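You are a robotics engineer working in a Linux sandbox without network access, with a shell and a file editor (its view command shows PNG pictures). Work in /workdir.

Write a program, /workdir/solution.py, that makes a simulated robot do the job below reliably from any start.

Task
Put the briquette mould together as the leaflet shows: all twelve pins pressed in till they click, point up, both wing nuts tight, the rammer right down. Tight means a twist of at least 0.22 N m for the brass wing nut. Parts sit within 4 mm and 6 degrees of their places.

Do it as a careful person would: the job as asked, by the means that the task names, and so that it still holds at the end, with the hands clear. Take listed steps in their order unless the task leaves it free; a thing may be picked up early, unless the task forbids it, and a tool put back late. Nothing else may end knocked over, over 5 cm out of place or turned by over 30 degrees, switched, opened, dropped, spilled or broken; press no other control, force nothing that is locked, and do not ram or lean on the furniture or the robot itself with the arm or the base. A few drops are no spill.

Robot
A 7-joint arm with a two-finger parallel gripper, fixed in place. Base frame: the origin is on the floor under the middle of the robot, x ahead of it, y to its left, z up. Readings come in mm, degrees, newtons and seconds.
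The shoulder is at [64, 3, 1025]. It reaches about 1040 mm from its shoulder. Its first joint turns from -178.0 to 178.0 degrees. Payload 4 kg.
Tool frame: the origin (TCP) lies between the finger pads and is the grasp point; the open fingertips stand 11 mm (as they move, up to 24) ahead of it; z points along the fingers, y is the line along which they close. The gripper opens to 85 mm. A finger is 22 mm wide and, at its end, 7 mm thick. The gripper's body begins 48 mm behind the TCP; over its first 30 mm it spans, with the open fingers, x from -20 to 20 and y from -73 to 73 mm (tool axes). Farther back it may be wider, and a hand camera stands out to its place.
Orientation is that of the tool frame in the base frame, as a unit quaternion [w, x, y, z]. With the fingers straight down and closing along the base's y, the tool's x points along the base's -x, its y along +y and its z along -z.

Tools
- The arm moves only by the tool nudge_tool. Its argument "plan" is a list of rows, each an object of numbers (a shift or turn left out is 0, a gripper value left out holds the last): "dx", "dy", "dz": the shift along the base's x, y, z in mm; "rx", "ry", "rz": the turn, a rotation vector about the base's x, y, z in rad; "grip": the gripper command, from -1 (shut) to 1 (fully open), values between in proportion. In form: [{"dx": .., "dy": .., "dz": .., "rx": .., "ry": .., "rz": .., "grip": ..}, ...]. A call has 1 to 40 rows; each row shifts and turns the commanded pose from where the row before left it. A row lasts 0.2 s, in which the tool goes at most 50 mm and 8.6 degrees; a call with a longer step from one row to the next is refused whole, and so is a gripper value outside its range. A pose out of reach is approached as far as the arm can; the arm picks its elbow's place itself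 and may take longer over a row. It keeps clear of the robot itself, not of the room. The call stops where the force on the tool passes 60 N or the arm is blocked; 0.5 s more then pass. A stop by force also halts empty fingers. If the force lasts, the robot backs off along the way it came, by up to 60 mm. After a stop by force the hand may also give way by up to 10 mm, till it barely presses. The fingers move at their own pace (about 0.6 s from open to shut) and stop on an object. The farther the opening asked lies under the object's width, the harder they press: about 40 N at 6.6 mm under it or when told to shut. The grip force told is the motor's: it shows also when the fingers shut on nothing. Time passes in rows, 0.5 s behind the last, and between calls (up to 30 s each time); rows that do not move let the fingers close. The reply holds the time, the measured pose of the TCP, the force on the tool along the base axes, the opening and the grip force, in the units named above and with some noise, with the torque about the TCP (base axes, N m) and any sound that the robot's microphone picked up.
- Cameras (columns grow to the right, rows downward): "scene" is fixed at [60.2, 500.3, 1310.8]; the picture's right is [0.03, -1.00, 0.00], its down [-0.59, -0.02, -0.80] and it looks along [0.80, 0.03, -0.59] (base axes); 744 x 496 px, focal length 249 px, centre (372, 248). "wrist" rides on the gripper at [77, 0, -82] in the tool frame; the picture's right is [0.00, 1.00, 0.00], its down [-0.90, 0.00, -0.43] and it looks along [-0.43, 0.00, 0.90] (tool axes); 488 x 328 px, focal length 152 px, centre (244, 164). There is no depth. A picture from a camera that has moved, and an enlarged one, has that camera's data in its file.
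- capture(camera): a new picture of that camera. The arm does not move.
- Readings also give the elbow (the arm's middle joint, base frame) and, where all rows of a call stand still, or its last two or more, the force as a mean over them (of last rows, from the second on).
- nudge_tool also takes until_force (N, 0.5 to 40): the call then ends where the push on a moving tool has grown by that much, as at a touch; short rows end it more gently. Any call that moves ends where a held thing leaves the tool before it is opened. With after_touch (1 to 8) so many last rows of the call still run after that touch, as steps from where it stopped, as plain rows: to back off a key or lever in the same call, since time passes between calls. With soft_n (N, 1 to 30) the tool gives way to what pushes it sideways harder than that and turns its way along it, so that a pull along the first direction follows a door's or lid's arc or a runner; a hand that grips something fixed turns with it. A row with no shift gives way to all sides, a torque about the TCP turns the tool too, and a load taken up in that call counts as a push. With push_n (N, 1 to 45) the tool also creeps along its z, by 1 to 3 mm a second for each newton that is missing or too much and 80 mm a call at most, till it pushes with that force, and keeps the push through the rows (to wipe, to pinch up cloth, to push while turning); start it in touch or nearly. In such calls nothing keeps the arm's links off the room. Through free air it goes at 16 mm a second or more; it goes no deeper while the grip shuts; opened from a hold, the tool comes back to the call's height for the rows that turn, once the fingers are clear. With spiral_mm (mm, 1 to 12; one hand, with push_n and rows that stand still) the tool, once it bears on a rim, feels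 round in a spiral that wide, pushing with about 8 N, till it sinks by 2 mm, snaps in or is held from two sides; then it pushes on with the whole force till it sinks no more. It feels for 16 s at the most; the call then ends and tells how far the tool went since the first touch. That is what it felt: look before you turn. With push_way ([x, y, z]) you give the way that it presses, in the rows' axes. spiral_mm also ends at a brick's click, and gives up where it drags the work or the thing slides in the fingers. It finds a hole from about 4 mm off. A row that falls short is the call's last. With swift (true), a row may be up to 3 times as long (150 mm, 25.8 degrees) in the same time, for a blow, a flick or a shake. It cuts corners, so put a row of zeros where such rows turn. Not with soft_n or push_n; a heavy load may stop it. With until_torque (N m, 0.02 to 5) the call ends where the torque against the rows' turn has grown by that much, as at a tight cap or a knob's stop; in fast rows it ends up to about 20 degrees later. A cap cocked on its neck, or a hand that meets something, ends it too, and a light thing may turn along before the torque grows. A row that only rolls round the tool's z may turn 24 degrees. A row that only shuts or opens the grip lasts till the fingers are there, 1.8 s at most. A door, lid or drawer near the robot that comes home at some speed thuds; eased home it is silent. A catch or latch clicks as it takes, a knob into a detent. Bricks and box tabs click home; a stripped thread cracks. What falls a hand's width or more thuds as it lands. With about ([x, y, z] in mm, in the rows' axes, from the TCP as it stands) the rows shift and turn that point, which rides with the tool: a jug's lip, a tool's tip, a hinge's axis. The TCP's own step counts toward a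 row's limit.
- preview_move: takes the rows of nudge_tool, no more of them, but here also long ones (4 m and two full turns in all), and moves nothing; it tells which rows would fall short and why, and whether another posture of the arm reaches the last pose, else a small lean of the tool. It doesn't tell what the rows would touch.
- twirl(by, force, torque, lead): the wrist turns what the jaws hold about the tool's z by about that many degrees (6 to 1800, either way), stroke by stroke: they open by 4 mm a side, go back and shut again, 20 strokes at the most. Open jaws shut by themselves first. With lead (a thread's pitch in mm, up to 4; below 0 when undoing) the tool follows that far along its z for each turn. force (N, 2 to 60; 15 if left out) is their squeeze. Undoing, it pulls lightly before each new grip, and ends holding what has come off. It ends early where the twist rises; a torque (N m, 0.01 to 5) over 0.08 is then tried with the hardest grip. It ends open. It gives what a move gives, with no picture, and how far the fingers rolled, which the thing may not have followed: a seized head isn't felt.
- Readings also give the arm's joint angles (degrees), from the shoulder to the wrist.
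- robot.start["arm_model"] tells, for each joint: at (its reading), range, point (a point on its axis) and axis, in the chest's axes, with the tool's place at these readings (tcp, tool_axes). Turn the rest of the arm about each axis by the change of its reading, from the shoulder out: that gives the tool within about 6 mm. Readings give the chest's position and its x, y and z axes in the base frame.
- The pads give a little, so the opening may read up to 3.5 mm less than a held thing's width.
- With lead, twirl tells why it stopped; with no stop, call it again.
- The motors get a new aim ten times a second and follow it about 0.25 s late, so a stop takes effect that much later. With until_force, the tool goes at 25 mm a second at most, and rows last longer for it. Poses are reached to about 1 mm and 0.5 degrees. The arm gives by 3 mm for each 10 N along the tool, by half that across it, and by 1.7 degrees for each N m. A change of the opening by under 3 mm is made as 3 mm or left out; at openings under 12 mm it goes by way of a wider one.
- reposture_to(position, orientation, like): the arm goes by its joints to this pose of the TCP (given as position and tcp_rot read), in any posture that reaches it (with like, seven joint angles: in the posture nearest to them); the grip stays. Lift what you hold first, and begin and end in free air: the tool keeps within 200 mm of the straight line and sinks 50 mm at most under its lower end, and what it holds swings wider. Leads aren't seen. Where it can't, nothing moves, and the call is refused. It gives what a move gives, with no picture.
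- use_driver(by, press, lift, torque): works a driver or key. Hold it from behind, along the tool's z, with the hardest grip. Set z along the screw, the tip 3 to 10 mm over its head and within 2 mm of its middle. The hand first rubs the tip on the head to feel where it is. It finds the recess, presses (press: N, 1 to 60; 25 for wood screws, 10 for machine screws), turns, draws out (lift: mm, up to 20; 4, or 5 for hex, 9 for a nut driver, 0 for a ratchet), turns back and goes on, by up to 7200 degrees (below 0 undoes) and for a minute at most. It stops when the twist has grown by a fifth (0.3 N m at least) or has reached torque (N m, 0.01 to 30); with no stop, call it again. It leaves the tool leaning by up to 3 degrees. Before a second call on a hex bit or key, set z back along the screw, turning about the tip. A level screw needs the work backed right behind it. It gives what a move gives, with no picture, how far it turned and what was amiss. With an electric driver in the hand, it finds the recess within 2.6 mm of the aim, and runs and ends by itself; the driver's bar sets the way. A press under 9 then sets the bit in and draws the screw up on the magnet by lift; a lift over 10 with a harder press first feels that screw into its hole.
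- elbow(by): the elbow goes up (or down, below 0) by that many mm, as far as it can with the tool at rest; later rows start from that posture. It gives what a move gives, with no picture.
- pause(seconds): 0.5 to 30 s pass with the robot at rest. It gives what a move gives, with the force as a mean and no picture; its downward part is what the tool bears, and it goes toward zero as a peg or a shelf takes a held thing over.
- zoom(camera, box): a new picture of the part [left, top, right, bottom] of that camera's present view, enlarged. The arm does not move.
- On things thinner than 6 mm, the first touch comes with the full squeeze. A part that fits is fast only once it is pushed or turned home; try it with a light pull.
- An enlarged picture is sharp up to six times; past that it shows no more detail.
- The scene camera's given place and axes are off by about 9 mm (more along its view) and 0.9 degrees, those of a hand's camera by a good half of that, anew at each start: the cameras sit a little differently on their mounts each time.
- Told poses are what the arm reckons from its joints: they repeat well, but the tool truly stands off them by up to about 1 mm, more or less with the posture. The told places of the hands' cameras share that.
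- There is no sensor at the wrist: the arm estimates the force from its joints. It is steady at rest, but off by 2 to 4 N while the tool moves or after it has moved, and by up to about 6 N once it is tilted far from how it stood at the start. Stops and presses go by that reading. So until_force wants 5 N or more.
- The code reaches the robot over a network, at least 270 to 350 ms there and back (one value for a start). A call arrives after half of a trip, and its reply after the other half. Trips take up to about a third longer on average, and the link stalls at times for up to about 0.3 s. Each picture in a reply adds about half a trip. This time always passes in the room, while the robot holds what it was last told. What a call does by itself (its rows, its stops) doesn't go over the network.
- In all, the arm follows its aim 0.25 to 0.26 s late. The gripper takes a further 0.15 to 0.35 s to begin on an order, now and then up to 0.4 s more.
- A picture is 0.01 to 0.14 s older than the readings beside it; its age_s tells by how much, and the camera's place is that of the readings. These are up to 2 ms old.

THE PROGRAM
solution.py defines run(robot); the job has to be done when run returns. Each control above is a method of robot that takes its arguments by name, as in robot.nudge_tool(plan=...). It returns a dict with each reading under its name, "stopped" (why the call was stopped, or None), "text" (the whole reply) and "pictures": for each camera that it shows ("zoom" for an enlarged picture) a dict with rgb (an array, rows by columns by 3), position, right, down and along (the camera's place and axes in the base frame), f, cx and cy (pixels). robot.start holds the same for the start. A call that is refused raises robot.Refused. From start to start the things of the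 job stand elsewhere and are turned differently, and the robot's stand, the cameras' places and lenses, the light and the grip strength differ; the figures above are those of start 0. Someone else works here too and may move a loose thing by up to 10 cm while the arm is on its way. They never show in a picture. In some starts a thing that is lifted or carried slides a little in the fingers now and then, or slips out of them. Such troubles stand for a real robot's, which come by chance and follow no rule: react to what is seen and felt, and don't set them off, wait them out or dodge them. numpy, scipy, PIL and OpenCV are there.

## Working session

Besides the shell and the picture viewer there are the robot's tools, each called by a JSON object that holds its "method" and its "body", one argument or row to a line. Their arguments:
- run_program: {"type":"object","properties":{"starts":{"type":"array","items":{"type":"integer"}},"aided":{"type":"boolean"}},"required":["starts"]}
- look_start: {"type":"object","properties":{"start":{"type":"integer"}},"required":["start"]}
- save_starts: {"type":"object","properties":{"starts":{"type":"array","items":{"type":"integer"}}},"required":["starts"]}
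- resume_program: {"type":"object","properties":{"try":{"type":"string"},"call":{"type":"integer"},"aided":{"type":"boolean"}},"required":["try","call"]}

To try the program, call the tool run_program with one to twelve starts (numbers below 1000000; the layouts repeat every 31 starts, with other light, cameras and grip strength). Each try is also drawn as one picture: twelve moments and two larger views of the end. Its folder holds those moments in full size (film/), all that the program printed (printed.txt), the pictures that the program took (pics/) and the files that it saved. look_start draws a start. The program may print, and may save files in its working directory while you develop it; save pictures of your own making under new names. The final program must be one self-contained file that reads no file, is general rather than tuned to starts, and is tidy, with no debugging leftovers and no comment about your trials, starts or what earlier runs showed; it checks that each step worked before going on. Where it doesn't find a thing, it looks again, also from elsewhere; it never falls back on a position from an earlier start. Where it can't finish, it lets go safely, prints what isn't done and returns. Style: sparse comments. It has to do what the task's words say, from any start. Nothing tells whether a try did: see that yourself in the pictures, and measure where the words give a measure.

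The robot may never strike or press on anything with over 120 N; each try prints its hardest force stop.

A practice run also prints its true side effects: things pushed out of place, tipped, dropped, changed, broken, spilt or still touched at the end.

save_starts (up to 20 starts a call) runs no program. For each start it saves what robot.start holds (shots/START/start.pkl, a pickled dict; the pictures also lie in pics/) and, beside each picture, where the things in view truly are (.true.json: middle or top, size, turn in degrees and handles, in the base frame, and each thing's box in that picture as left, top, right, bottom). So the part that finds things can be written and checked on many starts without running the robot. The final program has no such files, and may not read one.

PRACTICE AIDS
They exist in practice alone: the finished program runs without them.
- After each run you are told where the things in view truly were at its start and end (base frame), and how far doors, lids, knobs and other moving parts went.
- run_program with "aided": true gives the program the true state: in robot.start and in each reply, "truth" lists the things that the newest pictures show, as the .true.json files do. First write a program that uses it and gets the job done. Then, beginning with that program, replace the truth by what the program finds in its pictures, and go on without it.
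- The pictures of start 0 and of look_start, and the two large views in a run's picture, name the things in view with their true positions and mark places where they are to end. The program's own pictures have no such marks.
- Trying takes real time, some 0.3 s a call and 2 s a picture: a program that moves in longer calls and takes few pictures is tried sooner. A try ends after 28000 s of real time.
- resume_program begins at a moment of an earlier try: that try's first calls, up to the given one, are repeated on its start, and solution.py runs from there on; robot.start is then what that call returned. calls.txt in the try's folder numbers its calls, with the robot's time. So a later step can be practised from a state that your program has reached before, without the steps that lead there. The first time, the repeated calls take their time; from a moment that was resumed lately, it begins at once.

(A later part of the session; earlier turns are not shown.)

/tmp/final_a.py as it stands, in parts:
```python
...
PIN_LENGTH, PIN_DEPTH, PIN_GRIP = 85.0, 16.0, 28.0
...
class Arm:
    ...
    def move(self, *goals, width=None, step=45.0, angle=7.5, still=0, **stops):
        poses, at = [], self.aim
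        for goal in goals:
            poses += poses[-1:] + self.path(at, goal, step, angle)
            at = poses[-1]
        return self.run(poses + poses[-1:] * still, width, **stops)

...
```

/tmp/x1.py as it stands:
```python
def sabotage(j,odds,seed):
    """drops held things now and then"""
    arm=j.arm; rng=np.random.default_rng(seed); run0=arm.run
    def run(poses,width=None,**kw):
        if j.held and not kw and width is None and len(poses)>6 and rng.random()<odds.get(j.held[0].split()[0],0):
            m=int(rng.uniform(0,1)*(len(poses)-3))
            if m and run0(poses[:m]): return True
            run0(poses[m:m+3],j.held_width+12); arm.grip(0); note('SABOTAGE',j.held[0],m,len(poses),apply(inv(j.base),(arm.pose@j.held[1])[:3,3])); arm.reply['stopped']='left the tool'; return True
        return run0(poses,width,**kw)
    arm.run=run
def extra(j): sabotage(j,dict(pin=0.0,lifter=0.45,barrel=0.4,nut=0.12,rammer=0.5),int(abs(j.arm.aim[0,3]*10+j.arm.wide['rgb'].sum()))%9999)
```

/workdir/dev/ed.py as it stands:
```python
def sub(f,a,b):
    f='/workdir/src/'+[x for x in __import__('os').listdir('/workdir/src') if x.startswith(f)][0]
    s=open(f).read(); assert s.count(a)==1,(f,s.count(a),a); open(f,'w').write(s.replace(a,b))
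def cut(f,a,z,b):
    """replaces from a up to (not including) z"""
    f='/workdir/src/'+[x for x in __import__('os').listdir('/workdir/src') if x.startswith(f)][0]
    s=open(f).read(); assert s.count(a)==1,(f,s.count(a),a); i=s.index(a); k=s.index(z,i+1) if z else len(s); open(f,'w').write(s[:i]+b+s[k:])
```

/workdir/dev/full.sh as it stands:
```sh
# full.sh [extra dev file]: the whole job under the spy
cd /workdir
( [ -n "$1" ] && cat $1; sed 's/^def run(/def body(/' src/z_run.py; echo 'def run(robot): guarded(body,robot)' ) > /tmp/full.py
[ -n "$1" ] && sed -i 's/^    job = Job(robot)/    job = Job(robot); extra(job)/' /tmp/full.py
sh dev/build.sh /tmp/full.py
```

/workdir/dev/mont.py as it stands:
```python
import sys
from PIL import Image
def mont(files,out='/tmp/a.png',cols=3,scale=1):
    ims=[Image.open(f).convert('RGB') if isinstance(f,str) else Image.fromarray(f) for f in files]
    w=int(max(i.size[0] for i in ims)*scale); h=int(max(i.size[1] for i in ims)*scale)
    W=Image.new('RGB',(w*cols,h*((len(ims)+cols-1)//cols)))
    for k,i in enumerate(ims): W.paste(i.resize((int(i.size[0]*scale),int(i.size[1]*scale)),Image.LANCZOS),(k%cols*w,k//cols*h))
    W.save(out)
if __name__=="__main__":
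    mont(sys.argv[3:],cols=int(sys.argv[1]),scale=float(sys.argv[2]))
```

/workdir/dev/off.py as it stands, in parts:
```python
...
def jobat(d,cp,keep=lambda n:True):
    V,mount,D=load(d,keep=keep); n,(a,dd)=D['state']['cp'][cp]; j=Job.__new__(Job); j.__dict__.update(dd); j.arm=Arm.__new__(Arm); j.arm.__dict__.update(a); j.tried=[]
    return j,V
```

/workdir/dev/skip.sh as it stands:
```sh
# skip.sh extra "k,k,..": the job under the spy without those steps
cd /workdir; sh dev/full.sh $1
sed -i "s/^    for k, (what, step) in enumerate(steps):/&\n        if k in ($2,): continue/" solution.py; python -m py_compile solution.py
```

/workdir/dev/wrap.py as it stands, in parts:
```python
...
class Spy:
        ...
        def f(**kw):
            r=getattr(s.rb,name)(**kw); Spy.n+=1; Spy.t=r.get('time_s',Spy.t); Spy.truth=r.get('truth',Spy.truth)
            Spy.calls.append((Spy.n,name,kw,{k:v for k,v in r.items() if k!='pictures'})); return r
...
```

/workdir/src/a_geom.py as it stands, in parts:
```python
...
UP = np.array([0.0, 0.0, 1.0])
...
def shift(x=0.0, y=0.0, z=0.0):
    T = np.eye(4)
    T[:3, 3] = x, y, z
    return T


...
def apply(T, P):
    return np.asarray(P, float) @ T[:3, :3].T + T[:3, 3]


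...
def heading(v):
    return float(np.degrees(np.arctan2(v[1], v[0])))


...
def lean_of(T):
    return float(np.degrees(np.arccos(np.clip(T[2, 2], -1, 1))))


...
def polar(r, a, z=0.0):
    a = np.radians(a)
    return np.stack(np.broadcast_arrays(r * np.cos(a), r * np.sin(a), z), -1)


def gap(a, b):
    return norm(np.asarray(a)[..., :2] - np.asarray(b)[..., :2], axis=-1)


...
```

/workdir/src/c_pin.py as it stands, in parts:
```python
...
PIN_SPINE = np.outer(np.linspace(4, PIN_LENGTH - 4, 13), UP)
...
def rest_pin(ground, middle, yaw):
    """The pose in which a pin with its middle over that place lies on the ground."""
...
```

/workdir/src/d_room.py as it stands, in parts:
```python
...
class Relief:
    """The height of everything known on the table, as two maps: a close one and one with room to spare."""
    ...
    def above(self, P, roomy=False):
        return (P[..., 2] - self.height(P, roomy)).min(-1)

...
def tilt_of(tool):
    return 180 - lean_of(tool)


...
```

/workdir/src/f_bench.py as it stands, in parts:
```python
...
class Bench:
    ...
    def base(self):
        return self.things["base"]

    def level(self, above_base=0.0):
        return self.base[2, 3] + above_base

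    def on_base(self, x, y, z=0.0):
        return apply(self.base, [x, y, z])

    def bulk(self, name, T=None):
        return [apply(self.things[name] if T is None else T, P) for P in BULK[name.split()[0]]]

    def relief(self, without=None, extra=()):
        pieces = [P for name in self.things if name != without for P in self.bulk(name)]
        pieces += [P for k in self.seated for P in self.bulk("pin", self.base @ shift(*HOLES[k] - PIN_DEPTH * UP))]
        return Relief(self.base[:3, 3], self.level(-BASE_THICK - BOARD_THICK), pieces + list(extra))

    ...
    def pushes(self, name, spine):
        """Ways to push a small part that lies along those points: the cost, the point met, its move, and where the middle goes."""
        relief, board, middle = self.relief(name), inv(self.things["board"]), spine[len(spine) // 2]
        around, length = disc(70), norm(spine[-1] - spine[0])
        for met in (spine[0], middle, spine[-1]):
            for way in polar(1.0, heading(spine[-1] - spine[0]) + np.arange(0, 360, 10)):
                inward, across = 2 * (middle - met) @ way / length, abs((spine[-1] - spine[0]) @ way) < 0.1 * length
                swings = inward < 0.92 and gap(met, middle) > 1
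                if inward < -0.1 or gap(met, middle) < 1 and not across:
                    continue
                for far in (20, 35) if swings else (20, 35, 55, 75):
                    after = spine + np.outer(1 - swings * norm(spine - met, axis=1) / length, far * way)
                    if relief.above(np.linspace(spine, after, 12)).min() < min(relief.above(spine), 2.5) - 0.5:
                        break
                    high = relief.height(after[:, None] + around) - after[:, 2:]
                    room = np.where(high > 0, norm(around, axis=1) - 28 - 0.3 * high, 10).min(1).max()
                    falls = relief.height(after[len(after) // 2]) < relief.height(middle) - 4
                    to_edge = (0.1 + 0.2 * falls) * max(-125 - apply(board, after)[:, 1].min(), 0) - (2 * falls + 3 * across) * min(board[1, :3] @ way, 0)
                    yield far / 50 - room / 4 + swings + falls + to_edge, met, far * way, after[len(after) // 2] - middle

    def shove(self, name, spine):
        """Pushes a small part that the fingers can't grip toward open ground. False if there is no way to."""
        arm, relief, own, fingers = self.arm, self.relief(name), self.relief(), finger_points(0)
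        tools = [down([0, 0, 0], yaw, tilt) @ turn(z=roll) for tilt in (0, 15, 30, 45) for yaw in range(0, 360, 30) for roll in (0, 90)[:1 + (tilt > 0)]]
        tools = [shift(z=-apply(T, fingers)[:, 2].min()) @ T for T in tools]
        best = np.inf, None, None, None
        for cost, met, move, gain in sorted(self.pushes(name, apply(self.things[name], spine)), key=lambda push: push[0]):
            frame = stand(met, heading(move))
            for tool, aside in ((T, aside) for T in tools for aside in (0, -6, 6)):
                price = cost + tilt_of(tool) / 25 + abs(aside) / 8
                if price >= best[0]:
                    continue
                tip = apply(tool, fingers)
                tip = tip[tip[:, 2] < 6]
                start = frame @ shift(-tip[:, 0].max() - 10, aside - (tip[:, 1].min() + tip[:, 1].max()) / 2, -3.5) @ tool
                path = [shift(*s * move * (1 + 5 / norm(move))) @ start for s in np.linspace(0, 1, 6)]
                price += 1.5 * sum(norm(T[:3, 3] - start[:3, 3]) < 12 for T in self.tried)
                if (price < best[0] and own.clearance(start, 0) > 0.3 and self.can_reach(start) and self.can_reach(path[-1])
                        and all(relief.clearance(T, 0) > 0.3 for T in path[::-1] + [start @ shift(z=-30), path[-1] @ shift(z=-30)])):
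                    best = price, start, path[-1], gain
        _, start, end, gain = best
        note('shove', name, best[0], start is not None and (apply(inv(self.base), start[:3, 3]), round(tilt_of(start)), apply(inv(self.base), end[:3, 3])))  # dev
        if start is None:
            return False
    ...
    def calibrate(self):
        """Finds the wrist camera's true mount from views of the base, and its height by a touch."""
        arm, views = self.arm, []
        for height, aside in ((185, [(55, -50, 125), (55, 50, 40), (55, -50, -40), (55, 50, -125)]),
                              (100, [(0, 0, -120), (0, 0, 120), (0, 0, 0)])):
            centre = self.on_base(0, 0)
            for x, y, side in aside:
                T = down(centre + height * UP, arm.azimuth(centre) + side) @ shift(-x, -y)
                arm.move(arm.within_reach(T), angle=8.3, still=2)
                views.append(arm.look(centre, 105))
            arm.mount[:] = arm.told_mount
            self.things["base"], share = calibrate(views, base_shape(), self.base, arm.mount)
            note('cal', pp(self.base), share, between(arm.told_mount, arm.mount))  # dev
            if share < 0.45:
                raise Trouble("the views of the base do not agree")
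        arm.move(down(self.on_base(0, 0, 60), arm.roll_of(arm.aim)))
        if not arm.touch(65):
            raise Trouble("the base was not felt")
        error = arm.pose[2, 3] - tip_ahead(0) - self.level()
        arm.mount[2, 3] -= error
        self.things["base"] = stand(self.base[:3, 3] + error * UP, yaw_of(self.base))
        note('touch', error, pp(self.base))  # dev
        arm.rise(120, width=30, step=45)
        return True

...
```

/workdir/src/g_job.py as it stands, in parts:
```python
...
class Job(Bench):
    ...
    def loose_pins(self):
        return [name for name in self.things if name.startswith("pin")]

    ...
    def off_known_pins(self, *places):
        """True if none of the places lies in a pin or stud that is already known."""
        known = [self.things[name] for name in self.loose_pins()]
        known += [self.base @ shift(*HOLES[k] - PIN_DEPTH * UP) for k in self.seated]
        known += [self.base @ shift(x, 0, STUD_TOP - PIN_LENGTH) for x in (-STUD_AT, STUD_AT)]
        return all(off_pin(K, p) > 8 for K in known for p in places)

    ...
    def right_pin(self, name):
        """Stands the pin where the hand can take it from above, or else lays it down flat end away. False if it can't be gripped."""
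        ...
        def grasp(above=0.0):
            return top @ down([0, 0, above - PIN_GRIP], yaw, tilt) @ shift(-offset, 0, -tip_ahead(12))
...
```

View /tmp/a.png

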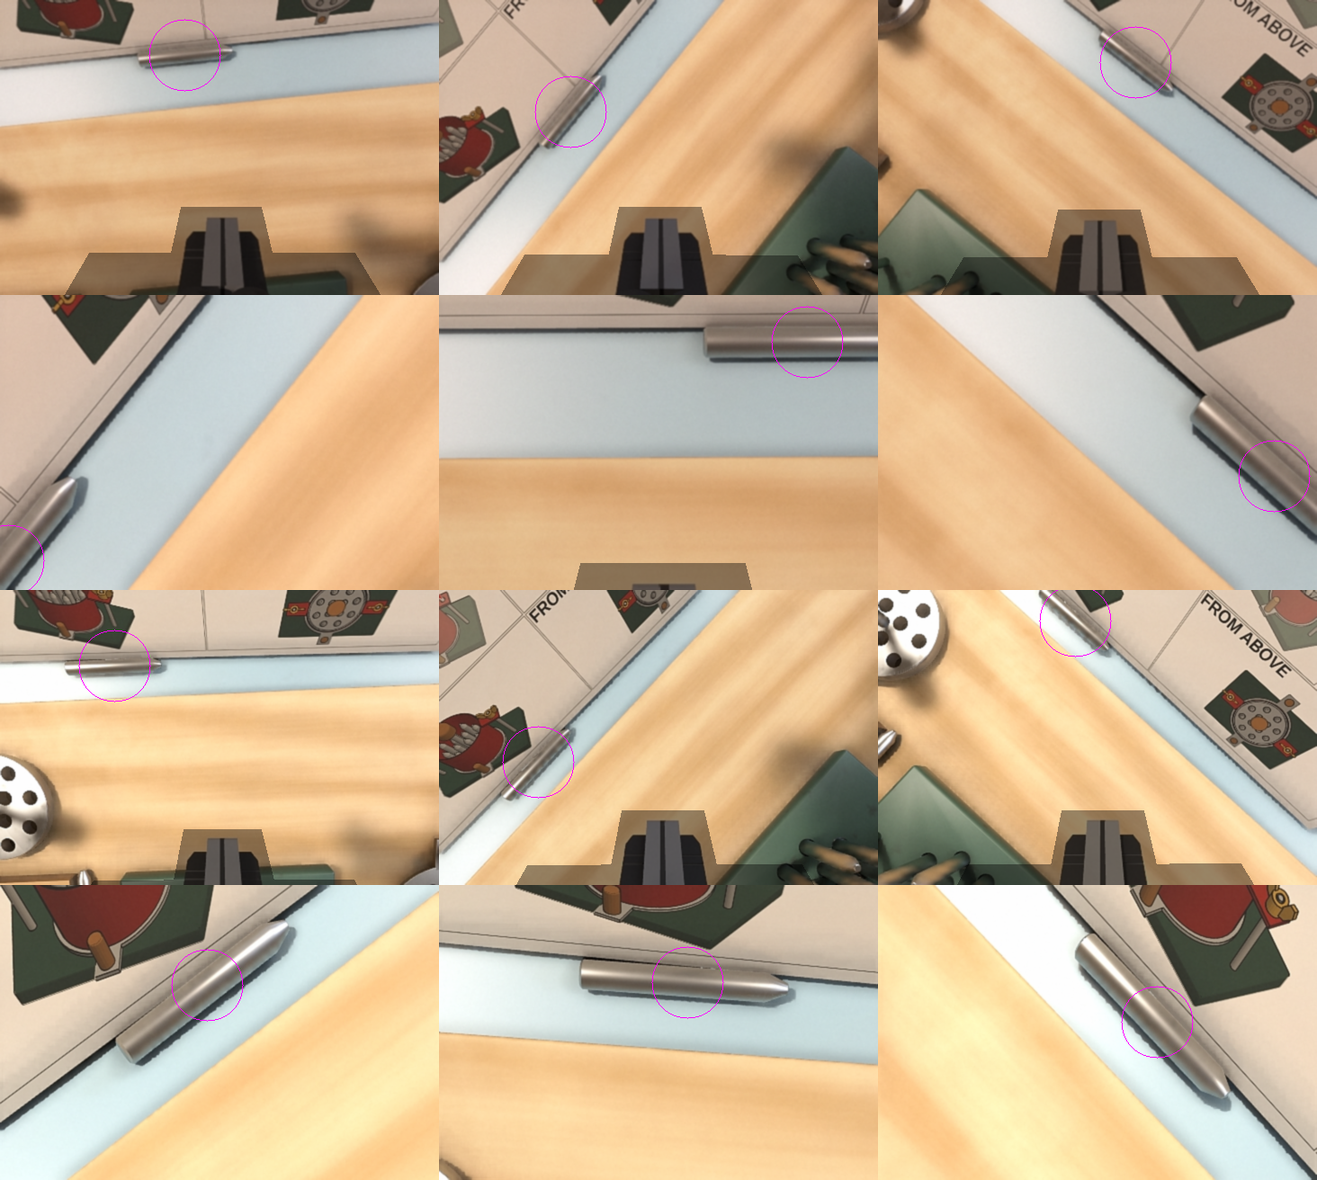

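```bash
cd /workdir; sed -n 1,14p src/c_parts.py; for d in runs/0*; do [ -f $d/notes.txt ] || continue; grep -q SABOTAGE $d/notes.txt && continue; grep -A12 -E "DROP" $d/notes.txt | grep -E "DROP|measure pin (True|False) \[[^]]*\(0\." | cut -c1-110 | sed "s|^|${d#runs/} |"; done
```

```text
# ---------------------------------------------------------------- the parts

HOLES = np.r_[polar(15.0, 45 + 90 * np.arange(4)), polar(36.5, 22.5 + 45 * np.arange(8))]
RACK = box(44.0 * np.arange(-1.5, 2), (-50, 0, 50), (0,))
BOARD_THICK, BASE_THICK, STUD_AT, STUD_TOP = 12.0, 20.0, 80.0, 93.0
PIN_LENGTH, PIN_DEPTH, PIN_GRIP = 85.0, 16.0, 28.0
LIFTER_THICK, POST_AT, POST_TOP = 4.5, 74.3, 40.0
BARREL_HIGH, BARREL_WALL = 74.0, 53.4
RAMMER_HIGH, KNOB_AT = 116.0, 102.0
NUT_SEAT, PITCH = 80.0, 1.25

SEATS = {"lifter": np.eye(4), "barrel": shift(z=LIFTER_THICK), "rammer": shift(z=LIFTER_THICK)}

# The room that each part takes up, as convex pieces.
011_start0 [46 102] DROP pin 1 [450.6 508.5 855.6] stopped in row 3: the held thing left the tool; the commanded pose is 
011_start0 [53 114] DROP pin 5 [553.7 469.7 864.6] stopped in row 10: the held thing left the tool; the commanded pose is
011_start0 [59 123] DROP pin 4 [422.3 541.6 855.7] stopped in row 3: the held thing left the tool; the commanded pose is 
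020_start4 [33 74] DROP pin 2 [242.1 504.7 856.3] stopped in row 3: the held thing left the tool; the commanded pose is n
025_start1 [563 1251] DROP rammer [495.2 534.4 885.3] stopped in row 6: the held thing left the tool; the commanded pose 
025_start1 [577 1278] DROP rammer [496.4 604.2 887.9] stopped in row 4: the held thing left the tool; the commanded pose 
025_start3 [69 144] DROP pin 4 [348.2 461.  856.3] None [([251.0, 492.0, 789.0], -45.0, 0), ([282.0, 460.0, 789.0], -45.0
025_start3 [172 346] DROP pin 10 [411.3 346.4 865. ] stopped in row 12: the held thing left the tool; the commanded pose 
025_start5 [82 175] DROP pin 0 [612.2 438.9 873.1] stopped in row 12: the held thing left the tool; the commanded pose is
025_start5 [546 1103] DROP pin 6 [389.3 638.  856.1] stopped in row 3: the held thing left the tool; the commanded pose i
025_start5 [577 1160] DROP pin 3 [389.4 638.3 856.1] stopped in row 1: the held thing left the tool; the commanded pose i
025_start5 [928 1822] DROP pin 4 [709.2 193.7 893.5] stopped in row 6: the held thing left the tool; the commanded pose i
025_start8 [119 265] DROP pin 4 [498.4 510.7 873.7] stopped in row 12: the held thing left the tool; the commanded pose i
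025_start8 [138 304] DROP pin 1 [678.  365.6 875.9] stopped in row 12: the held thing left the tool; the commanded pose i
025_start8 [156 338] DROP pin 1 [667.4 364.6 876.9] stopped in row 3: the held thing left the tool; the commanded pose is
025_start8 [241 523] DROP pin 1 [470.6 530.8 897.9] stopped in row 9: the held thing left the tool; the commanded pose is
026_start3 [73 156] DROP pin 4 [347.1 460.7 856.1] stopped in row 2: the held thing left the tool; the commanded pose is 
026_start3 [88 183] measure pin True [(0.28, array([-211.,   -5.,   23.]), 1)] [([349.0, 464.0, 789.0], -45.0, 0)]
026_start3 [178 371] DROP pin 10 [452.  291.6 865.7] stopped in row 21: the held thing left the tool; the commanded pose 
026_start3 [193 397] measure pin False [(0.3, array([-16., -32.,   6.]), 90)] [([467.0, 308.0, 773.0], 59.0, 90), ([469.0
026_start3 [199 410] measure pin False [(0.32, array([-16., -32.,   6.]), 90)] [([487.0, 319.0, 794.0], -45.0, 1), ([467.
026_start3 [635 1432] DROP rammer [495.5 505.6 899.9] stopped in row 7: the held thing left the tool; the commanded pose 
026_start8 [121 264] DROP pin 3 [488.3 539.1 856.4] stopped in row 3: the held thing left the tool; the commanded pose is
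026_start8 [136 294] measure pin True [(0.27, array([-213.,   50.,   22.]), 7)] [([492.0, 539.0, 790.0], -59.0, 7)]
026_start8 [760 1661] DROP rammer [601.  542.1 907.2] stopped in row 9: the held thing left the tool; the commanded pose 
028_start18 [130 268] DROP pin 7 [524.9 462.3 822.4] None [([551.0, 458.0, 794.0], -43.0, 0), ([522.0, 424.0, 793.0], -45.
028_start18 [145 295] measure pin True [(0.3, array([-60.,  47.,   6.]), 90)] [([551.0, 458.0, 794.0], -43.0, 0)]
028_start18 [151 308] measure pin False [(0.28, array([-61.,  47.,   6.]), 90)] [([528.0, 500.0, 773.0], -154.0, 90)]
031_start2 [52 118] DROP lifter [631.  253.7 994. ] left the tool [([629.0, 253.0, 917.0], 96.0, 73)]
031_start6 [52 112] DROP lifter [564.1 208.3 849. ] left the tool [([691.0, 318.0, 767.0], -49.0, 0)]
031_start6 [125 298] DROP barrel [522.2 294.9 957.8] left the tool [([550.0, 283.0, 894.0], 66.0, 75)]
031_start6 [292 680] DROP rammer [575.9 196.6 915.6] left the tool [([609.0, 344.0, 805.0], -103.0, 0)]
031_start7 [52 121] DROP lifter [636.3 182.8 845. ] left the tool [([782.0, 273.0, 767.0], -57.0, 0)]
031_start7 [126 318] DROP barrel [642.8 194.8 885.6] left the tool [([683.0, 367.0, 802.0], 39.0, 90)]
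031_start7 [215 521] DROP rammer [627.2 182.5 891.3] left the tool [([773.0, 243.0, 805.0], 122.0, 0)]
031_start9 [52 122] DROP lifter [613.9 263.2 870.7] left the tool [([713.0, 259.0, 804.0], -87.0, 27)]
032_start33 [75 170] DROP pin 0 [457.3 340.6 863.3] stopped in row 17: the held thing left the tool; the commanded pose is
032_start33 [90 197] measure pin True [(0.23, array([-45., -55.,  42.]), 1)] []
032_start37 [167 360] DROP pin 10 [415.3 352.1 820.9] None []
032_start37 [182 387] measure pin False [(0.21, array([-13., -38.,   6.]), 90)] []
032_start37 [188 400] measure pin False [(0.16, array([-13., -37.,   6.]), 90)] []
032_start37 [194 422] measure pin False [(0.2, array([-13., -37.,   6.]), 90)] []
032_start37 [200 444] measure pin False [(0.18, array([-13., -37.,   6.]), 90)] []
032_start41 [86 186] DROP pin 0 [453.5 506.3 855.6] stopped in row 3: the held thing left the tool; the commanded pose is 
032_start41 [101 212] measure pin True [(0.25, array([-169.,   45.,   23.]), 1)] []
032_start41 [181 382] DROP pin 10 [419.6 408.9 860.3] stopped in row 14: the held thing left the tool; the commanded pose 
032_start41 [196 409] measure pin False [(0.32, array([-112.,   -4.,  -15.]), 90)] []
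032_start41 [215 449] measure pin False [(0.14, array([-112.,   -4.,  -15.]), 90)] []
032_start47 [381 855] DROP nut 1 [518.4 295.2 784. ] stopped in row 6: the force on the tool changed by as much as was ask
033_start34 [147 318] DROP pin 6 [348.7 532.5 856.1] stopped in row 3: the held thing left the tool; the commanded pose is
033_start34 [162 346] measure pin True [(0.3, array([-256.,   44.,   23.]), 0)] []
033_start41 [38 85] DROP pin 2 [384.  434.9 862.3] stopped in row 1: the held thing left the tool; the commanded pose is n
033_start41 [53 112] measure pin True [(0.2, array([-169.,  -55.,   23.]), 0)] []
033_start41 [85 180] DROP pin 5 [479.3 353.2 875.7] stopped in row 17: the held thing left the tool; the commanded pose is
033_start41 [100 206] measure pin True [(0.27, array([-36., -39.,  43.]), 0)] []
033_start42 [87 193] DROP pin 4 [429.9 442.6 863.8] stopped in row 11: the held thing left the tool; the commanded pose is
033_start42 [102 221] measure pin True [(0.2, array([-132.,   20.,   22.]), 0)] []
033_start46 [50 113] DROP pin 1 [466.8 482.7 875.9] stopped in row 15: the held thing left the tool; the commanded pose is
033_start46 [71 152] measure pin True [(0.28, array([-37.,  37.,  42.]), 0)] []
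034_start37 [129 618] DROP pin 0 [536.7 284.4 796.4] stopped in row 4: the held thing left the tool; the commanded pose is
034_start37 [144 650] measure pin False [(0.27, array([137.,  16., -14.]), 90)] []
034_start37 [150 664] measure pin False [(0.27, array([138.,  15., -14.]), 90)] []
```

```bash
cd /workdir; python - <<'EOF'
exec(open('/workdir/dev/ed.py').read())
sub('f_','''swings = inward < 0.92 and gap(met, middle) > 1''','''swings = inward < 0.8 and gap(met, middle) > 1''')
sub('f_','''yield far / 50 - room / 4 + swings + falls + to_edge, met''','''askew = 1 if swings else 0 if across else 8 * (1 - inward)
                    yield far / 50 - room / 4 + askew + falls + to_edge, met''')
sub('f_','''            for tool, aside in ((T, aside) for T in tools for aside in (0, -6, 6)):
                price = cost + tilt_of(tool) / 25 + abs(aside) / 8
''','''            for tool, aside in ((T, aside) for T in tools for aside in (0, -0.4, 0.4, -0.8, 0.8)):
                price = cost + tilt_of(tool) / 25 + 2 * aside ** 2
''')
sub('f_','''                start = frame @ shift(-tip[:, 0].max() - 10, aside - (tip[:, 1].min() + tip[:, 1].max()) / 2, -3.5) @ tool
''','''                start = frame @ shift(-tip[:, 0].max() - 10, (aside + 1) / 2 * np.ptp(tip[:, 1]) - tip[:, 1].max(), -3.5) @ tool
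''')
sub('g_','''        if share < 0.45:
            return False
        arm.move(grasp(), step=25, still=1)''','''        if share < 0.45 or not self.off_known_pins(apply(top, -25 * UP)):
            return False
        arm.move(grasp(), step=25, still=1)''')
EOF
cat > /tmp/m20.py <<'EOF'
exec(open('/workdir/dev/off.py').read())
import copy
class A(Exception): pass
def stop(*a,**k): raise A
LAST={}
def note(*a): LAST[a[0]]=a
j0,V=jobat(sys.argv[1],'3',lambda n:False)
rng=np.random.default_rng(int(sys.argv[2])); N=int(sys.argv[3]); order=[0,1,2,3,5,6,4,7,11,8,10,9]
def can_grasp(j,name):
    T=j.things[name]; j.measure_pin=lambda r:T; j.take=stop
    try: j.right_pin(name); return False
    except A: return True
k=0; res=[]
while k<N:
    j=copy.copy(j0); j.things=dict(j0.things); j.tried=[]; j.lost_at={}; ns=rng.integers(0,12); j.seated=set(order[:ns])
    for p in sorted(j.loose_pins(),key=lambda n:gap(j.things[n][:3,3],j.arm.shoulder)+gap(j.things[n][:3,3],j.base[:3,3]))[:ns+1]: del j.things[p]
    mid=j.on_base(rng.uniform(-150,-90),rng.uniform(-70,70)) if k%2 else j.on_base(rng.uniform(-300,80),rng.uniform(-75,90))
    ground=Relief(mid,j.level(-32),[j.bulk(n)[0] for n in ('board','rack','base')]); yaw=rng.uniform(0,360) if k%2==0 else 45+rng.normal()*18+180*rng.integers(2)
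    T=rest_pin(ground,mid,yaw)@shift(z=-PIN_LENGTH/2); rel=j.relief(); sp=apply(T,PIN_SPINE)
    if abs(lean_of(T)-90)>3 or rel.above(sp[:,None]+polar(3.5,np.arange(0,360,45))).min()<1: continue
    k+=1; j.things['pin 99']=T; hist=[]; t=time.time()
    for it in range(5):
        if can_grasp(j,'pin 99'): hist.append('G'); break
        j.travel=stop; P={}
        pu=j.pushes
        try: j.shove('pin 99',PIN_SPINE); hist.append('X'); break
        except A as e:
            tb=sys.exc_info()[2].tb_next.tb_frame.f_locals; start,end,gain=tb['start'],tb['end'],tb['gain']
        sp=apply(j.things['pin 99'],PIN_SPINE)
        c,met,mv,g=[p for p in pu('pin 99',sp) if np.allclose(p[3],gain)][0]
        sw=norm(g)<0.9*norm(mv); after=sp+np.outer(1-sw*norm(sp-met,axis=1)/77,mv)
        j.things['pin 99']=rest_pin(ground,after[6],heading(after[-1]-after[0]))@shift(z=-PIN_LENGTH/2); hist.append('%s%.0f(%.1f)'%('s' if sw else 'p',norm(mv),tb['best'][0]))
    res.append(hist[-1]=='G')
    if hist!=['G']: print(ns,apply(inv(j.base),apply(T,PIN_SPINE[[0,-1]])).round().tolist(),hist,round(time.time()-t,1),flush=True)
print(np.mean(res))
EOF
(timeout 550 python /tmp/m20.py runs/036_start64 1 60 > /tmp/o1.txt 2>&1 &); timeout 550 python /tmp/m20.py runs/036_start70 2 60 > /tmp/o2.txt 2>&1; sleep 5; cat /tmp/o1.txt /tmp/o2.txt
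```

```text
6 [[-138.0, -49.0, -15.0], [-125.0, 27.0, -15.0]] ['p75(1.2)', 'G'] 20.1
3 [[-106.0, -18.0, -15.0], [-132.0, -90.0, -15.0]] ['p20(1.6)', 'G'] 18.3
11 [[63.0, 6.0, 6.0], [10.0, 62.0, 6.0]] ['s35(1.8)', 'G'] 19.2
4 [[-131.0, 70.0, -15.0], [-123.0, -7.0, -15.0]] ['p35(-0.9)', 'G'] 17.3
4 [[-137.0, -13.0, -15.0], [-112.0, 60.0, -15.0]] ['p55(1.0)', 'G'] 17.1
1 [[-113.0, 8.0, -15.0], [-139.0, -65.0, -15.0]] ['s20(3.5)', 'G'] 16.1
11 [[-128.0, -55.0, -15.0], [-127.0, 22.0, -15.0]] ['p75(-0.2)', 'G'] 16.8
1 [[-139.0, 47.0, -15.0], [-135.0, -30.0, -15.0]] ['p55(0.8)', 'G'] 16.3
10 [[-137.0, 5.0, -15.0], [-132.0, -71.0, -15.0]] ['p35(2.1)', 'p75(-0.4)', 'G'] 26.9
1 [[-301.0, 32.0, 1.0], [-273.0, -40.0, 1.0]] ['X'] 10.2
3 [[-110.0, 70.0, -15.0], [-118.0, -6.0, -15.0]] ['p35(-0.3)', 'G'] 19.9
11 [[-125.0, 1.0, -15.0], [-117.0, 78.0, -15.0]] ['p20(-0.8)', 'G'] 18.6
5 [[-109.0, 25.0, -15.0], [-113.0, -52.0, -15.0]] ['p75(0.6)', 'G'] 17.9
10 [[-118.0, -1.0, -15.0], [-111.0, 76.0, -15.0]] ['p35(-0.5)', 'G'] 17.9
0 [[-147.0, 7.0, 1.0], [-152.0, 84.0, 1.0]] ['p20(-0.8)', 's20(-0.5)', 'p20(0.5)', 'G'] 35.8
9 [[-108.0, -68.0, -15.0], [-118.0, 8.0, -15.0]] ['p20(3.6)', 'p75(0.7)', 'G'] 25.4
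10 [[-116.0, 65.0, -15.0], [-109.0, -11.0, -15.0]] ['p55(1.1)', 'G'] 16.0
8 [[-135.0, 37.0, -15.0], [-131.0, -40.0, -15.0]] ['p75(1.2)', 'G'] 16.8
10 [[-107.0, -52.0, -15.0], [-137.0, 19.0, -15.0]] ['p75(4.7)', 'G'] 17.0
2 [[-111.0, -7.0, -15.0], [-132.0, -82.0, -15.0]] ['p20(3.4)', 'p20(3.2)', 'p75(1.0)', 'G'] 35.1
7 [[-155.0, 78.0, -15.0], [-230.0, 93.0, -15.0]] ['p20(-0.2)', 'G'] 17.6
11 [[-11.0, 74.0, -15.0], [-88.0, 84.0, -15.0]] ['p35(0.8)', 'G'] 18.9
3 [[-133.0, 5.0, -15.0], [-117.0, -70.0, -15.0]] ['p20(3.1)', 'p75(0.2)', 'G'] 24.6
```

```bash
cd /workdir; sed 's/dict(pin=0.0,lifter=0.45,barrel=0.4,nut=0.12,rammer=0.5)/dict(nut=0.3)/' /tmp/x1.py > /tmp/x5.py; sh dev/skip.sh /tmp/x5.py 4,6,11,12,13,14; rm -f runs/036_start{62,74}/log.pkl.bak; df -h /workdir | tail -1
```

```text
2378 solution.py
/dev/vda        252G  7.3G   74G   9% /
```

{"method": "run_program", "body": {
  "starts": [63,65,67,69,71,73],
  "aided": true
}}

```text
start 63: the program ran to its end; ended at 1012 s after 428 calls; force stops 0; side effects: none; picture: runs/037_start63/film.png
truly, at the start (base frame, mm): briquette lifter middle [654.0, 166.0, 767.0], turned -45.0 degrees; mould barrel middle [890.0, 88.0, 784.0], turned -36.0 degrees; coal rammer middle [499.0, 612.0, 805.0], turned -151.0 degrees; core pin middle [251.0, 491.0, 789.0], turned -45.0 degrees; core pin middle [282.0, 460.0, 789.0], turned -45.0 degrees; core pin middle [313.0, 429.0, 789.0], turned -45.0 degrees; core pin middle [344.0, 398.0, 789.0], turned -45.0 degrees; core pin middle [286.0, 527.0, 789.0], turned -45.0 degrees; core pin middle [317.0, 496.0, 789.0], turned -45.0 degrees; core pin middle [349.0, 465.0, 789.0], turned -45.0 degrees; core pin middle [380.0, 433.0, 789.0],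 turned -45.0 degrees; core pin middle [322.0, 562.0, 789.0], turned -45.0 degrees; core pin middle [353.0, 531.0, 789.0], turned -45.0 degrees; core pin middle [384.0, 500.0, 789.0], turned -45.0 degrees; core pin middle [415.0, 469.0, 789.0], turned -45.0 degrees; brass wing nut middle [674.0, -3.0, 755.0], turned 19.0 degrees
truly, at the end (base frame, mm): briquette lifter middle [501.0, 317.0, 787.0], turned -45.0 degrees; mould barrel middle [502.0, 318.0, 810.0], turned -45.0 degrees; coal rammer middle [499.0, 612.0, 805.0], turned -151.0 degrees; core pin middle [251.0, 491.0, 789.0], turned -45.0 degrees; core pin middle [282.0, 460.0, 789.0], turned -45.0 degrees; core pin middle [313.0, 429.0, 789.0], turned -45.0 degrees; core pin middle [344.0, 398.0, 789.0], turned -45.0 degrees; core pin middle [287.0, 527.0, 789.0], turned -45.0 degrees; core pin middle [318.0, 496.0, 789.0], turned -45.0 degrees; core pin middle [349.0, 465.0, 789.0], turned -45.0 degrees; core pin middle [380.0, 433.0, 789.0], turned -45.0 degrees; core pin middle [322.0, 562.0, 789.0], turned -45.0 degrees; core pin middle [353.0, 531.0, 789.0], turned -45.0 degrees; core pin middle [384.0, 500.0, 789.0], turned -45.0 degrees; core pin middle [415.0, 469.0, 789.0], turned -45.0 degrees; brass wing nut middle [446.0, 374.0, 858.0], turned -94.0 degrees
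The mould is assembled.

start 65: the program ran to its end; ended at 1007 s after 419 calls; force stops 0; side effects: none; picture: runs/037_start65/film.png
truly, at the start (base frame, mm): briquette lifter middle [654.0, 166.0, 767.0], turned -45.0 degrees; mould barrel middle [864.0, 130.0, 784.0], turned 128.0 degrees; coal rammer middle [495.0, 573.0, 805.0], turned 14.0 degrees; core pin middle [251.0, 492.0, 789.0], turned -45.0 degrees; core pin middle [282.0, 460.0, 789.0], turned -45.0 degrees; core pin middle [313.0, 429.0, 789.0], turned -45.0 degrees; core pin middle [344.0, 398.0, 789.0], turned -45.0 degrees; core pin middle [286.0, 527.0, 789.0], turned -45.0 degrees; core pin middle [317.0, 496.0, 789.0], turned -45.0 degrees; core pin middle [348.0, 465.0, 789.0], turned -45.0 degrees; core pin middle [380.0, 434.0, 789.0], turned -45.0 degrees; core pin middle [322.0, 562.0, 789.0], turned -45.0 degrees; core pin middle [353.0, 531.0, 789.0], turned -45.0 degrees; core pin middle [384.0, 500.0, 789.0], turned -45.0 degrees; core pin middle [415.0, 469.0, 789.0], turned -45.0 degrees; brass wing nut middle [777.0, -24.0, 755.0], turned -134.0 degrees
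truly, at the end (base frame, mm): briquette lifter middle [502.0, 318.0, 787.0], turned -45.0 degrees; mould barrel middle [503.0, 319.0, 810.0], turned 135.0 degrees; coal rammer middle [495.0, 573.0, 805.0], turned 14.0 degrees; core pin middle [251.0, 492.0, 789.0], turned -45.0 degrees; core pin middle [282.0, 460.0, 789.0], turned -45.0 degrees; core pin middle [313.0, 429.0, 789.0], turned -45.0 degrees; core pin middle [344.0, 398.0, 789.0], turned -45.0 degrees; core pin middle [286.0, 527.0, 789.0], turned -45.0 degrees; core pin middle [317.0, 496.0, 789.0], turned -45.0 degrees; core pin middle [349.0, 465.0, 789.0], turned -45.0 degrees; core pin middle [380.0, 434.0, 789.0], turned -45.0 degrees; core pin middle [322.0, 562.0, 789.0], turned -45.0 degrees; core pin middle [353.0, 531.0, 789.0], turned -45.0 degrees; core pin middle [384.0, 500.0, 789.0], turned -45.0 degrees; core pin middle [415.0, 469.0, 789.0], turned -45.0 degrees; brass wing nut middle [559.0, 262.0, 859.0], turned 129.0 degrees
The mould is assembled.

start 67: the program ran to its end; ended at 1280 s after 522 calls; force stops 0; side effects: bm nut2 is still touched; picture: runs/037_start67/film.png
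truly, at the start (base frame, mm): briquette lifter middle [689.0, 272.0, 767.0], turned -45.0 degrees; mould barrel middle [926.0, 188.0, 784.0], turned 51.0 degrees; coal rammer middle [505.0, 673.0, 805.0], turned 163.0 degrees; core pin middle [286.0, 598.0, 789.0], turned -45.0 degrees; core pin middle [317.0, 566.0, 789.0], turned -45.0 degrees; core pin middle [349.0, 535.0, 789.0], turned -45.0 degrees; core pin middle [380.0, 504.0, 789.0], turned -45.0 degrees; core pin middle [322.0, 633.0, 789.0], turned -45.0 degrees; core pin middle [353.0, 602.0, 789.0], turned -45.0 degrees; core pin middle [384.0, 571.0, 789.0], turned -45.0 degrees; core pin middle [415.0, 540.0, 789.0], turned -45.0 degrees; core pin middle [357.0, 668.0, 789.0], turned -45.0 degrees; core pin middle [388.0, 637.0, 789.0], turned -45.0 degrees; core pin middle [419.0, 606.0, 789.0], turned -45.0 degrees; core pin middle [450.0, 575.0, 789.0], turned -45.0 degrees; brass wing nut middle [770.0, 121.0, 755.0], turned 13.0 degrees
truly, at the end (base frame, mm): briquette lifter middle [537.0, 424.0, 787.0], turned -45.0 degrees; mould barrel middle [537.0, 423.0, 809.0], turned -45.0 degrees; coal rammer middle [505.0, 673.0, 805.0], turned 163.0 degrees; core pin middle [286.0, 598.0, 789.0], turned -45.0 degrees; core pin middle [317.0, 566.0, 789.0], turned -45.0 degrees; core pin middle [349.0, 535.0, 789.0], turned -45.0 degrees; core pin middle [380.0, 504.0, 789.0], turned -45.0 degrees; core pin middle [322.0, 633.0, 789.0], turned -45.0 degrees; core pin middle [353.0, 602.0, 789.0], turned -45.0 degrees; core pin middle [384.0, 571.0, 789.0], turned -45.0 degrees; core pin middle [415.0, 540.0, 789.0], turned -45.0 degrees; core pin middle [357.0, 668.0, 789.0], turned -45.0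 degrees; core pin middle [388.0, 637.0, 789.0], turned -45.0 degrees; core pin middle [419.0, 606.0, 789.0], turned -45.0 degrees; core pin middle [450.0, 575.0, 789.0], turned -45.0 degrees; brass wing nut middle [594.0, 368.0, 858.0], turned -134.0 degrees
Could not put on the second wing nut: a wing nut was not found.
Not done: put on the second wing nut; tighten the second wing nut; tighten the first wing nut; check the second wing nut; push the rammer right down.

start 69: the program ran to its end; ended at 927 s after 391 calls; force stops 0; side effects: none; picture: runs/037_start69/film.png
truly, at the start (base frame, mm): briquette lifter middle [689.0, 202.0, 767.0], turned -45.0 degrees; mould barrel middle [946.0, 167.0, 784.0], turned 155.0 degrees; coal rammer middle [507.0, 651.0, 805.0], turned 73.0 degrees; core pin middle [286.0, 527.0, 789.0], turned -45.0 degrees; core pin middle [317.0, 496.0, 789.0], turned -45.0 degrees; core pin middle [348.0, 465.0, 789.0], turned -45.0 degrees; core pin middle [380.0, 434.0, 789.0], turned -45.0 degrees; core pin middle [322.0, 562.0, 789.0], turned -45.0 degrees; core pin middle [353.0, 531.0, 789.0], turned -45.0 degrees; core pin middle [384.0, 500.0, 789.0], turned -45.0 degrees; core pin middle [415.0, 469.0, 789.0], turned -45.0 degrees; core pin middle [357.0, 598.0, 789.0], turned -45.0 degrees; core pin middle [388.0, 567.0, 789.0], turned -45.0 degrees; core pin middle [419.0, 535.0, 789.0], turned -45.0 degrees; core pin middle [450.0, 504.0, 789.0], turned -45.0 degrees; brass wing nut middle [787.0, 53.0, 755.0], turned 131.0 degrees
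truly, at the end (base frame, mm): briquette lifter middle [536.0, 353.0, 787.0], turned -45.0 degrees; mould barrel middle [538.0, 354.0, 809.0], turned 134.0 degrees; coal rammer middle [507.0, 651.0, 805.0], turned 73.0 degrees; core pin middle [286.0, 527.0, 789.0], turned -45.0 degrees; core pin middle [317.0, 496.0, 789.0], turned -45.0 degrees; core pin middle [349.0, 465.0, 789.0], turned -45.0 degrees; core pin middle [380.0, 434.0, 789.0], turned -45.0 degrees; core pin middle [322.0, 562.0, 789.0], turned -45.0 degrees; core pin middle [353.0, 531.0, 789.0], turned -45.0 degrees; core pin middle [384.0, 500.0, 789.0], turned -45.0 degrees; core pin middle [415.0, 469.0, 789.0], turned -45.0 degrees; core pin middle [357.0, 598.0, 789.0], turned -45.0 degrees; core pin middle [388.0, 567.0, 789.0], turned -45.0 degrees; core pin middle [419.0, 535.0, 789.0], turned -45.0 degrees; core pin middle [450.0, 504.0, 789.0], turned -45.0 degrees; brass wing nut middle [594.0, 297.0, 858.0], turned -91.0 degrees
The mould is assembled.

start 71: the program ran to its end; ended at 1202 s after 494 calls; force stops 0; side effects: none; picture: runs/037_start71/film.png
truly, at the start (base frame, mm): briquette lifter middle [654.0, 237.0, 767.0], turned -45.0 degrees; mould barrel middle [848.0, 248.0, 784.0], turned -45.0 degrees; coal rammer middle [449.0, 685.0, 805.0], turned -121.0 degrees; core pin middle [251.0, 562.0, 789.0], turned -45.0 degrees; core pin middle [282.0, 531.0, 789.0], turned -45.0 degrees; core pin middle [313.0, 500.0, 789.0], turned -45.0 degrees; core pin middle [344.0, 469.0, 789.0], turned -45.0 degrees; core pin middle [286.0, 598.0, 789.0], turned -45.0 degrees; core pin middle [317.0, 567.0, 789.0], turned -45.0 degrees; core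 pin middle [348.0, 535.0, 789.0], turned -45.0 degrees; core pin middle [380.0, 504.0, 789.0], turned -45.0 degrees; core pin middle [321.0, 633.0, 789.0], turned -45.0 degrees; core pin middle [353.0, 602.0, 789.0], turned -45.0 degrees; core pin middle [384.0, 571.0, 789.0], turned -45.0 degrees; core pin middle [415.0, 540.0, 789.0], turned -45.0 degrees; brass wing nut middle [665.0, 31.0, 743.0], turned 98.0 degrees
truly, at the end (base frame, mm): briquette lifter middle [501.0, 389.0, 787.0], turned -45.0 degrees; mould barrel middle [502.0, 389.0, 809.0], turned -44.0 degrees; coal rammer middle [449.0, 685.0, 805.0], turned -121.0 degrees; core pin middle [251.0, 562.0, 789.0], turned -45.0 degrees; core pin middle [282.0, 531.0, 789.0], turned -45.0 degrees; core pin middle [313.0, 500.0, 789.0], turned -45.0 degrees; core pin middle [344.0, 469.0, 789.0], turned -45.0 degrees; core pin middle [286.0, 598.0, 789.0], turned -45.0 degrees; core pin middle [317.0, 566.0, 789.0], turned -45.0 degrees; core pin middle [348.0, 535.0, 789.0], turned -45.0 degrees; core pin middle [380.0, 504.0, 789.0], turned -45.0 degrees; core pin middle [322.0, 633.0, 789.0], turned -45.0 degrees; core pin middle [353.0, 602.0, 789.0], turned -45.0 degrees; core pin middle [384.0, 571.0, 789.0], turned -45.0 degrees; core pin middle [415.0, 540.0, 789.0], turned -45.0 degrees; brass wing nut middle [559.0, 332.0, 859.0], turned -158.0 degrees
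The mould is assembled.

start 73: the program ran to its end; ended at 1008 s after 432 calls; force stops 0; side effects: none; picture: runs/037_start73/film.png
truly, at the start (base frame, mm): briquette lifter middle [595.0, 182.0, 767.0], turned 58.0 degrees; mould barrel middle [860.0, 206.0, 784.0], turned -39.0 degrees; coal rammer middle [389.0, 646.0, 805.0], turned 146.0 degrees; core pin middle [215.0, 527.0, 789.0], turned -45.0 degrees; core pin middle [247.0, 496.0, 789.0], turned -45.0 degrees; core pin middle [278.0, 465.0, 789.0], turned -45.0 degrees; core pin middle [309.0, 434.0, 789.0], turned -45.0 degrees; core pin middle [251.0, 562.0, 789.0], turned -45.0 degrees; core pin middle [282.0, 531.0, 789.0], turned -45.0 degrees; core pin middle [313.0, 500.0, 789.0], turned -45.0 degrees; core pin middle [344.0, 469.0, 789.0], turned -45.0 degrees; core pin middle [286.0, 598.0, 789.0], turned -45.0 degrees; core pin middle [317.0, 567.0, 789.0], turned -45.0 degrees; core pin middle [348.0, 535.0, 789.0], turned -45.0 degrees; core pin middle [380.0, 504.0, 789.0], turned -45.0 degrees; brass wing nut middle [665.0, 28.0, 755.0], turned 151.0 degrees
truly, at the end (base frame, mm): briquette lifter middle [468.0, 354.0, 787.0], turned -45.0 degrees; mould barrel middle [468.0, 353.0, 809.0], turned -45.0 degrees; coal rammer middle [389.0, 646.0, 805.0], turned 146.0 degrees; core pin middle [216.0, 527.0, 789.0], turned -45.0 degrees; core pin middle [247.0, 496.0, 789.0], turned -45.0 degrees; core pin middle [278.0, 465.0, 789.0], turned -45.0 degrees; core pin middle [309.0, 434.0, 789.0], turned -45.0 degrees; core pin middle [251.0, 562.0, 789.0], turned -45.0 degrees; core pin middle [282.0, 531.0, 789.0], turned -45.0 degrees; core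 pin middle [313.0, 500.0, 789.0], turned -45.0 degrees; core pin middle [344.0, 469.0, 789.0], turned -45.0 degrees; core pin middle [286.0, 598.0, 789.0], turned -45.0 degrees; core pin middle [318.0, 566.0, 789.0], turned -45.0 degrees; core pin middle [349.0, 535.0, 789.0], turned -45.0 degrees; core pin middle [380.0, 504.0, 789.0], turned -45.0 degrees; brass wing nut middle [411.0, 410.0, 858.0], turned -19.0 degrees
The mould is assembled.
```

```bash
cd /workdir; for s in 63 65 67 69 71 73; do echo "== $s"; grep -E "SABOTAGE|shove|SNAG|Trace" runs/037_start$s/notes.txt | grep -v "slipped" | cut -c1-170 | head -14; done; echo; grep -A14 SABOTAGE runs/037_start67/notes.txt | tail -20 | cut -c1-200; tail -30 runs/037_start67/notes.txt | cut -c1-200
```

```text
== 63
[185 435] SABOTAGE nut 0 4 9 [170.3 -48.3   1.2]
[313 746] SABOTAGE nut 1 13 36 [75.8 72.4 91.4]
== 65
[135 296] SABOTAGE nut 0 31 40 [187.5 -50.4  -1.5]
[273 640] SABOTAGE nut 1 37 42 [-80.9  -1.7 104.5]
[282 659] shove nut 1 4.71 (array([-116.9,   19.9,   15.8]), 15, array([-124.6,   59.1,   15.8]))
[319 773] SABOTAGE nut 1 47 59 [178.9 -59.9   3.7]
== 67
[170 401] SABOTAGE nut 0 9 42 [145.4 -34.7  68.8]
[186 437] SABOTAGE nut 0 0 36 [149.  -37.   65.8]
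[313 767] SABOTAGE nut 1 18 36 [178.5 -51.8   0.6]
[342 844] SABOTAGE nut 1 1 25 [-80.4  -0.8 105.5]
[345 856] SABOTAGE nut 1 40 51 [-82.2   1.2 105. ]
[521 1278] Traceback (most recent call last):
== 69
[170 390] SABOTAGE nut 0 5 42 [163.3 -40.5  39.4]
[278 656] SABOTAGE nut 1 13 28 [243.5 -28.7   9. ]
== 71
[139 303] SABOTAGE nut 0 23 35 [204.8 -53.2   3.7]
[195 450] SABOTAGE nut 0 11 20 [ 90.4  -5.7 109.1]
[204 469] shove nut 0 0.97 (array([122.4,  13.8,   7.2]), 30, array([126. , -26. ,   7.2]))
[223 533] SABOTAGE nut 0 17 21 [168.6 -50.9   9.9]
[241 583] SABOTAGE nut 0 25 38 [174.  -37.2   5.5]
[364 878] SABOTAGE nut 1 11 36 [323.  -15.9   2.5]
== 73
[143 314] SABOTAGE nut 0 21 36 [225.6 -47.7   0.6]
[272 629] SABOTAGE nut 1 12 26 [172.5 -51.5   2.1]
[303 701] SABOTAGE nut 1 7 41 [119.8  13.1 118.6]

[326 798] take nut 1 [-0.1  0.  -0.2 -0.1  0.2  0.1] tilt 0.0 width 16.6 16.8 [2.5, 0.6, 2.0] []
[330 813] base [ 0.7 -0.6  0.1] 0.9
[334 823] stud -0.15 False 11.3 [0.1, 1.6, 1.1] 16.8
[339 839] stud -0.35 False 11.9 [0.8, 0.8, 0.8] 16.8
[342 844] SABOTAGE nut 1 1 25 [-80.4  -0.8 105.5]
[345 856] SABOTAGE nut 1 40 51 [-82.2   1.2 105. ]
[345 856] DROP nut 1 [481.  482.4 899.1] left the tool [([594.0, 368.0, 858.0], -134.0, 0)]
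[345 856] SNAG the nut 1 slipped from the fingers
[354 876] nut nut 1 [374.4 359.2 742.3] 0.0 False []
[360 892] nut nut 1 [416.9 311.4 742.3] 0.0 False []
[368 911] nut nut 1 [605.3  97.2 742.3] 0.0 False []
[376 927] nut nut 1 [500.5 393.5 852.8] 0.0 False []
[384 945] nut nut 1 [380.1 503.2 839. ] 0.0 False []
[390 961] nut nut 1 [396.4 417.4 753.2] 0.0 False []
[402 985] nut nut 1 [617.2 507.6 753.2] 0.0 False []
[408 1000] nut nut 1 [658.9 469.4 753.2] 0.0 False []
[416 1019] nut nut 1 [520.6 666.2 869.9] 0.0 False []
[422 1034] nut nut 1 [556.2 619.1 753.2] 0.0 False []
[427 1050] unwound 480 [43.4, 23.9, 0.7, 75.9, -0.5, 80.2, 0.4]
[433 1064] nut nut 1 [562.3 245.4 753.2] 0.0 False []
[416 1019] nut nut 1 [520.6 666.2 869.9] 0.0 False []
[422 1034] nut nut 1 [556.2 619.1 753.2] 0.0 False []
[427 1050] unwound 480 [43.4, 23.9, 0.7, 75.9, -0.5, 80.2, 0.4]
[433 1064] nut nut 1 [562.3 245.4 753.2] 0.0 False []
[439 1079] nut nut 1 [577.2 183.6 742.3] 0.0 False []
[449 1102] nut nut 1 [259.3 607.  758.4] 0.0 False []
[455 1118] nut nut 1 [315.6 600.6 768.7] 0.0 False []
[463 1138] nut nut 1 [233.7 454.5 742.3] 0.0 False []
[471 1156] nut nut 1 [721.2 376.8 753.2] 0.0 False []
[477 1171] nut nut 1 [751.4 325.6 753.2] 0.0 False []
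[485 1189] nut nut 1 [364.2 733.8 753.2] 0.0 False []
[491 1205] nut nut 1 [419.3 718.  753.2] 0.0 False []
[499 1224] nut nut 1 [757.5 165.2 753.2] 0.0 False []
[505 1240] nut nut 1 [778.1 110.2 753.2] 0.0 False []
[515 1263] nut nut 1 [847.6 260.9 753.3] 0.11 ('[345.9  56.4 -20.7] y-160.8 l82.2', array([0.1, 1. , 0.1])) []
[521 1278] nut nut 1 [872.3 207.7 753.3] 0.0 False []
[521 1278] Traceback (most recent call last):
  File "solution.py", line 2368, in body
    job.attempt(step)
    ~~~~~~~~~~~^^^^^^
  File "solution.py", line 1723, in attempt
    if step():
       ~~~~^^
  File "solution.py", line 2360, in <lambda>
    ("put on the second wing nut", lambda: job.fit_nut("nut 1", -STUD_AT)),
                                           ~~~~~~~~~~~^^^^^^^^^^^^^^^^^^^
  File "solution.py", line 2137, in fit_nut
    raise Trouble("a wing nut was not found")
<run_path>.Trouble: a wing nut was not found
```

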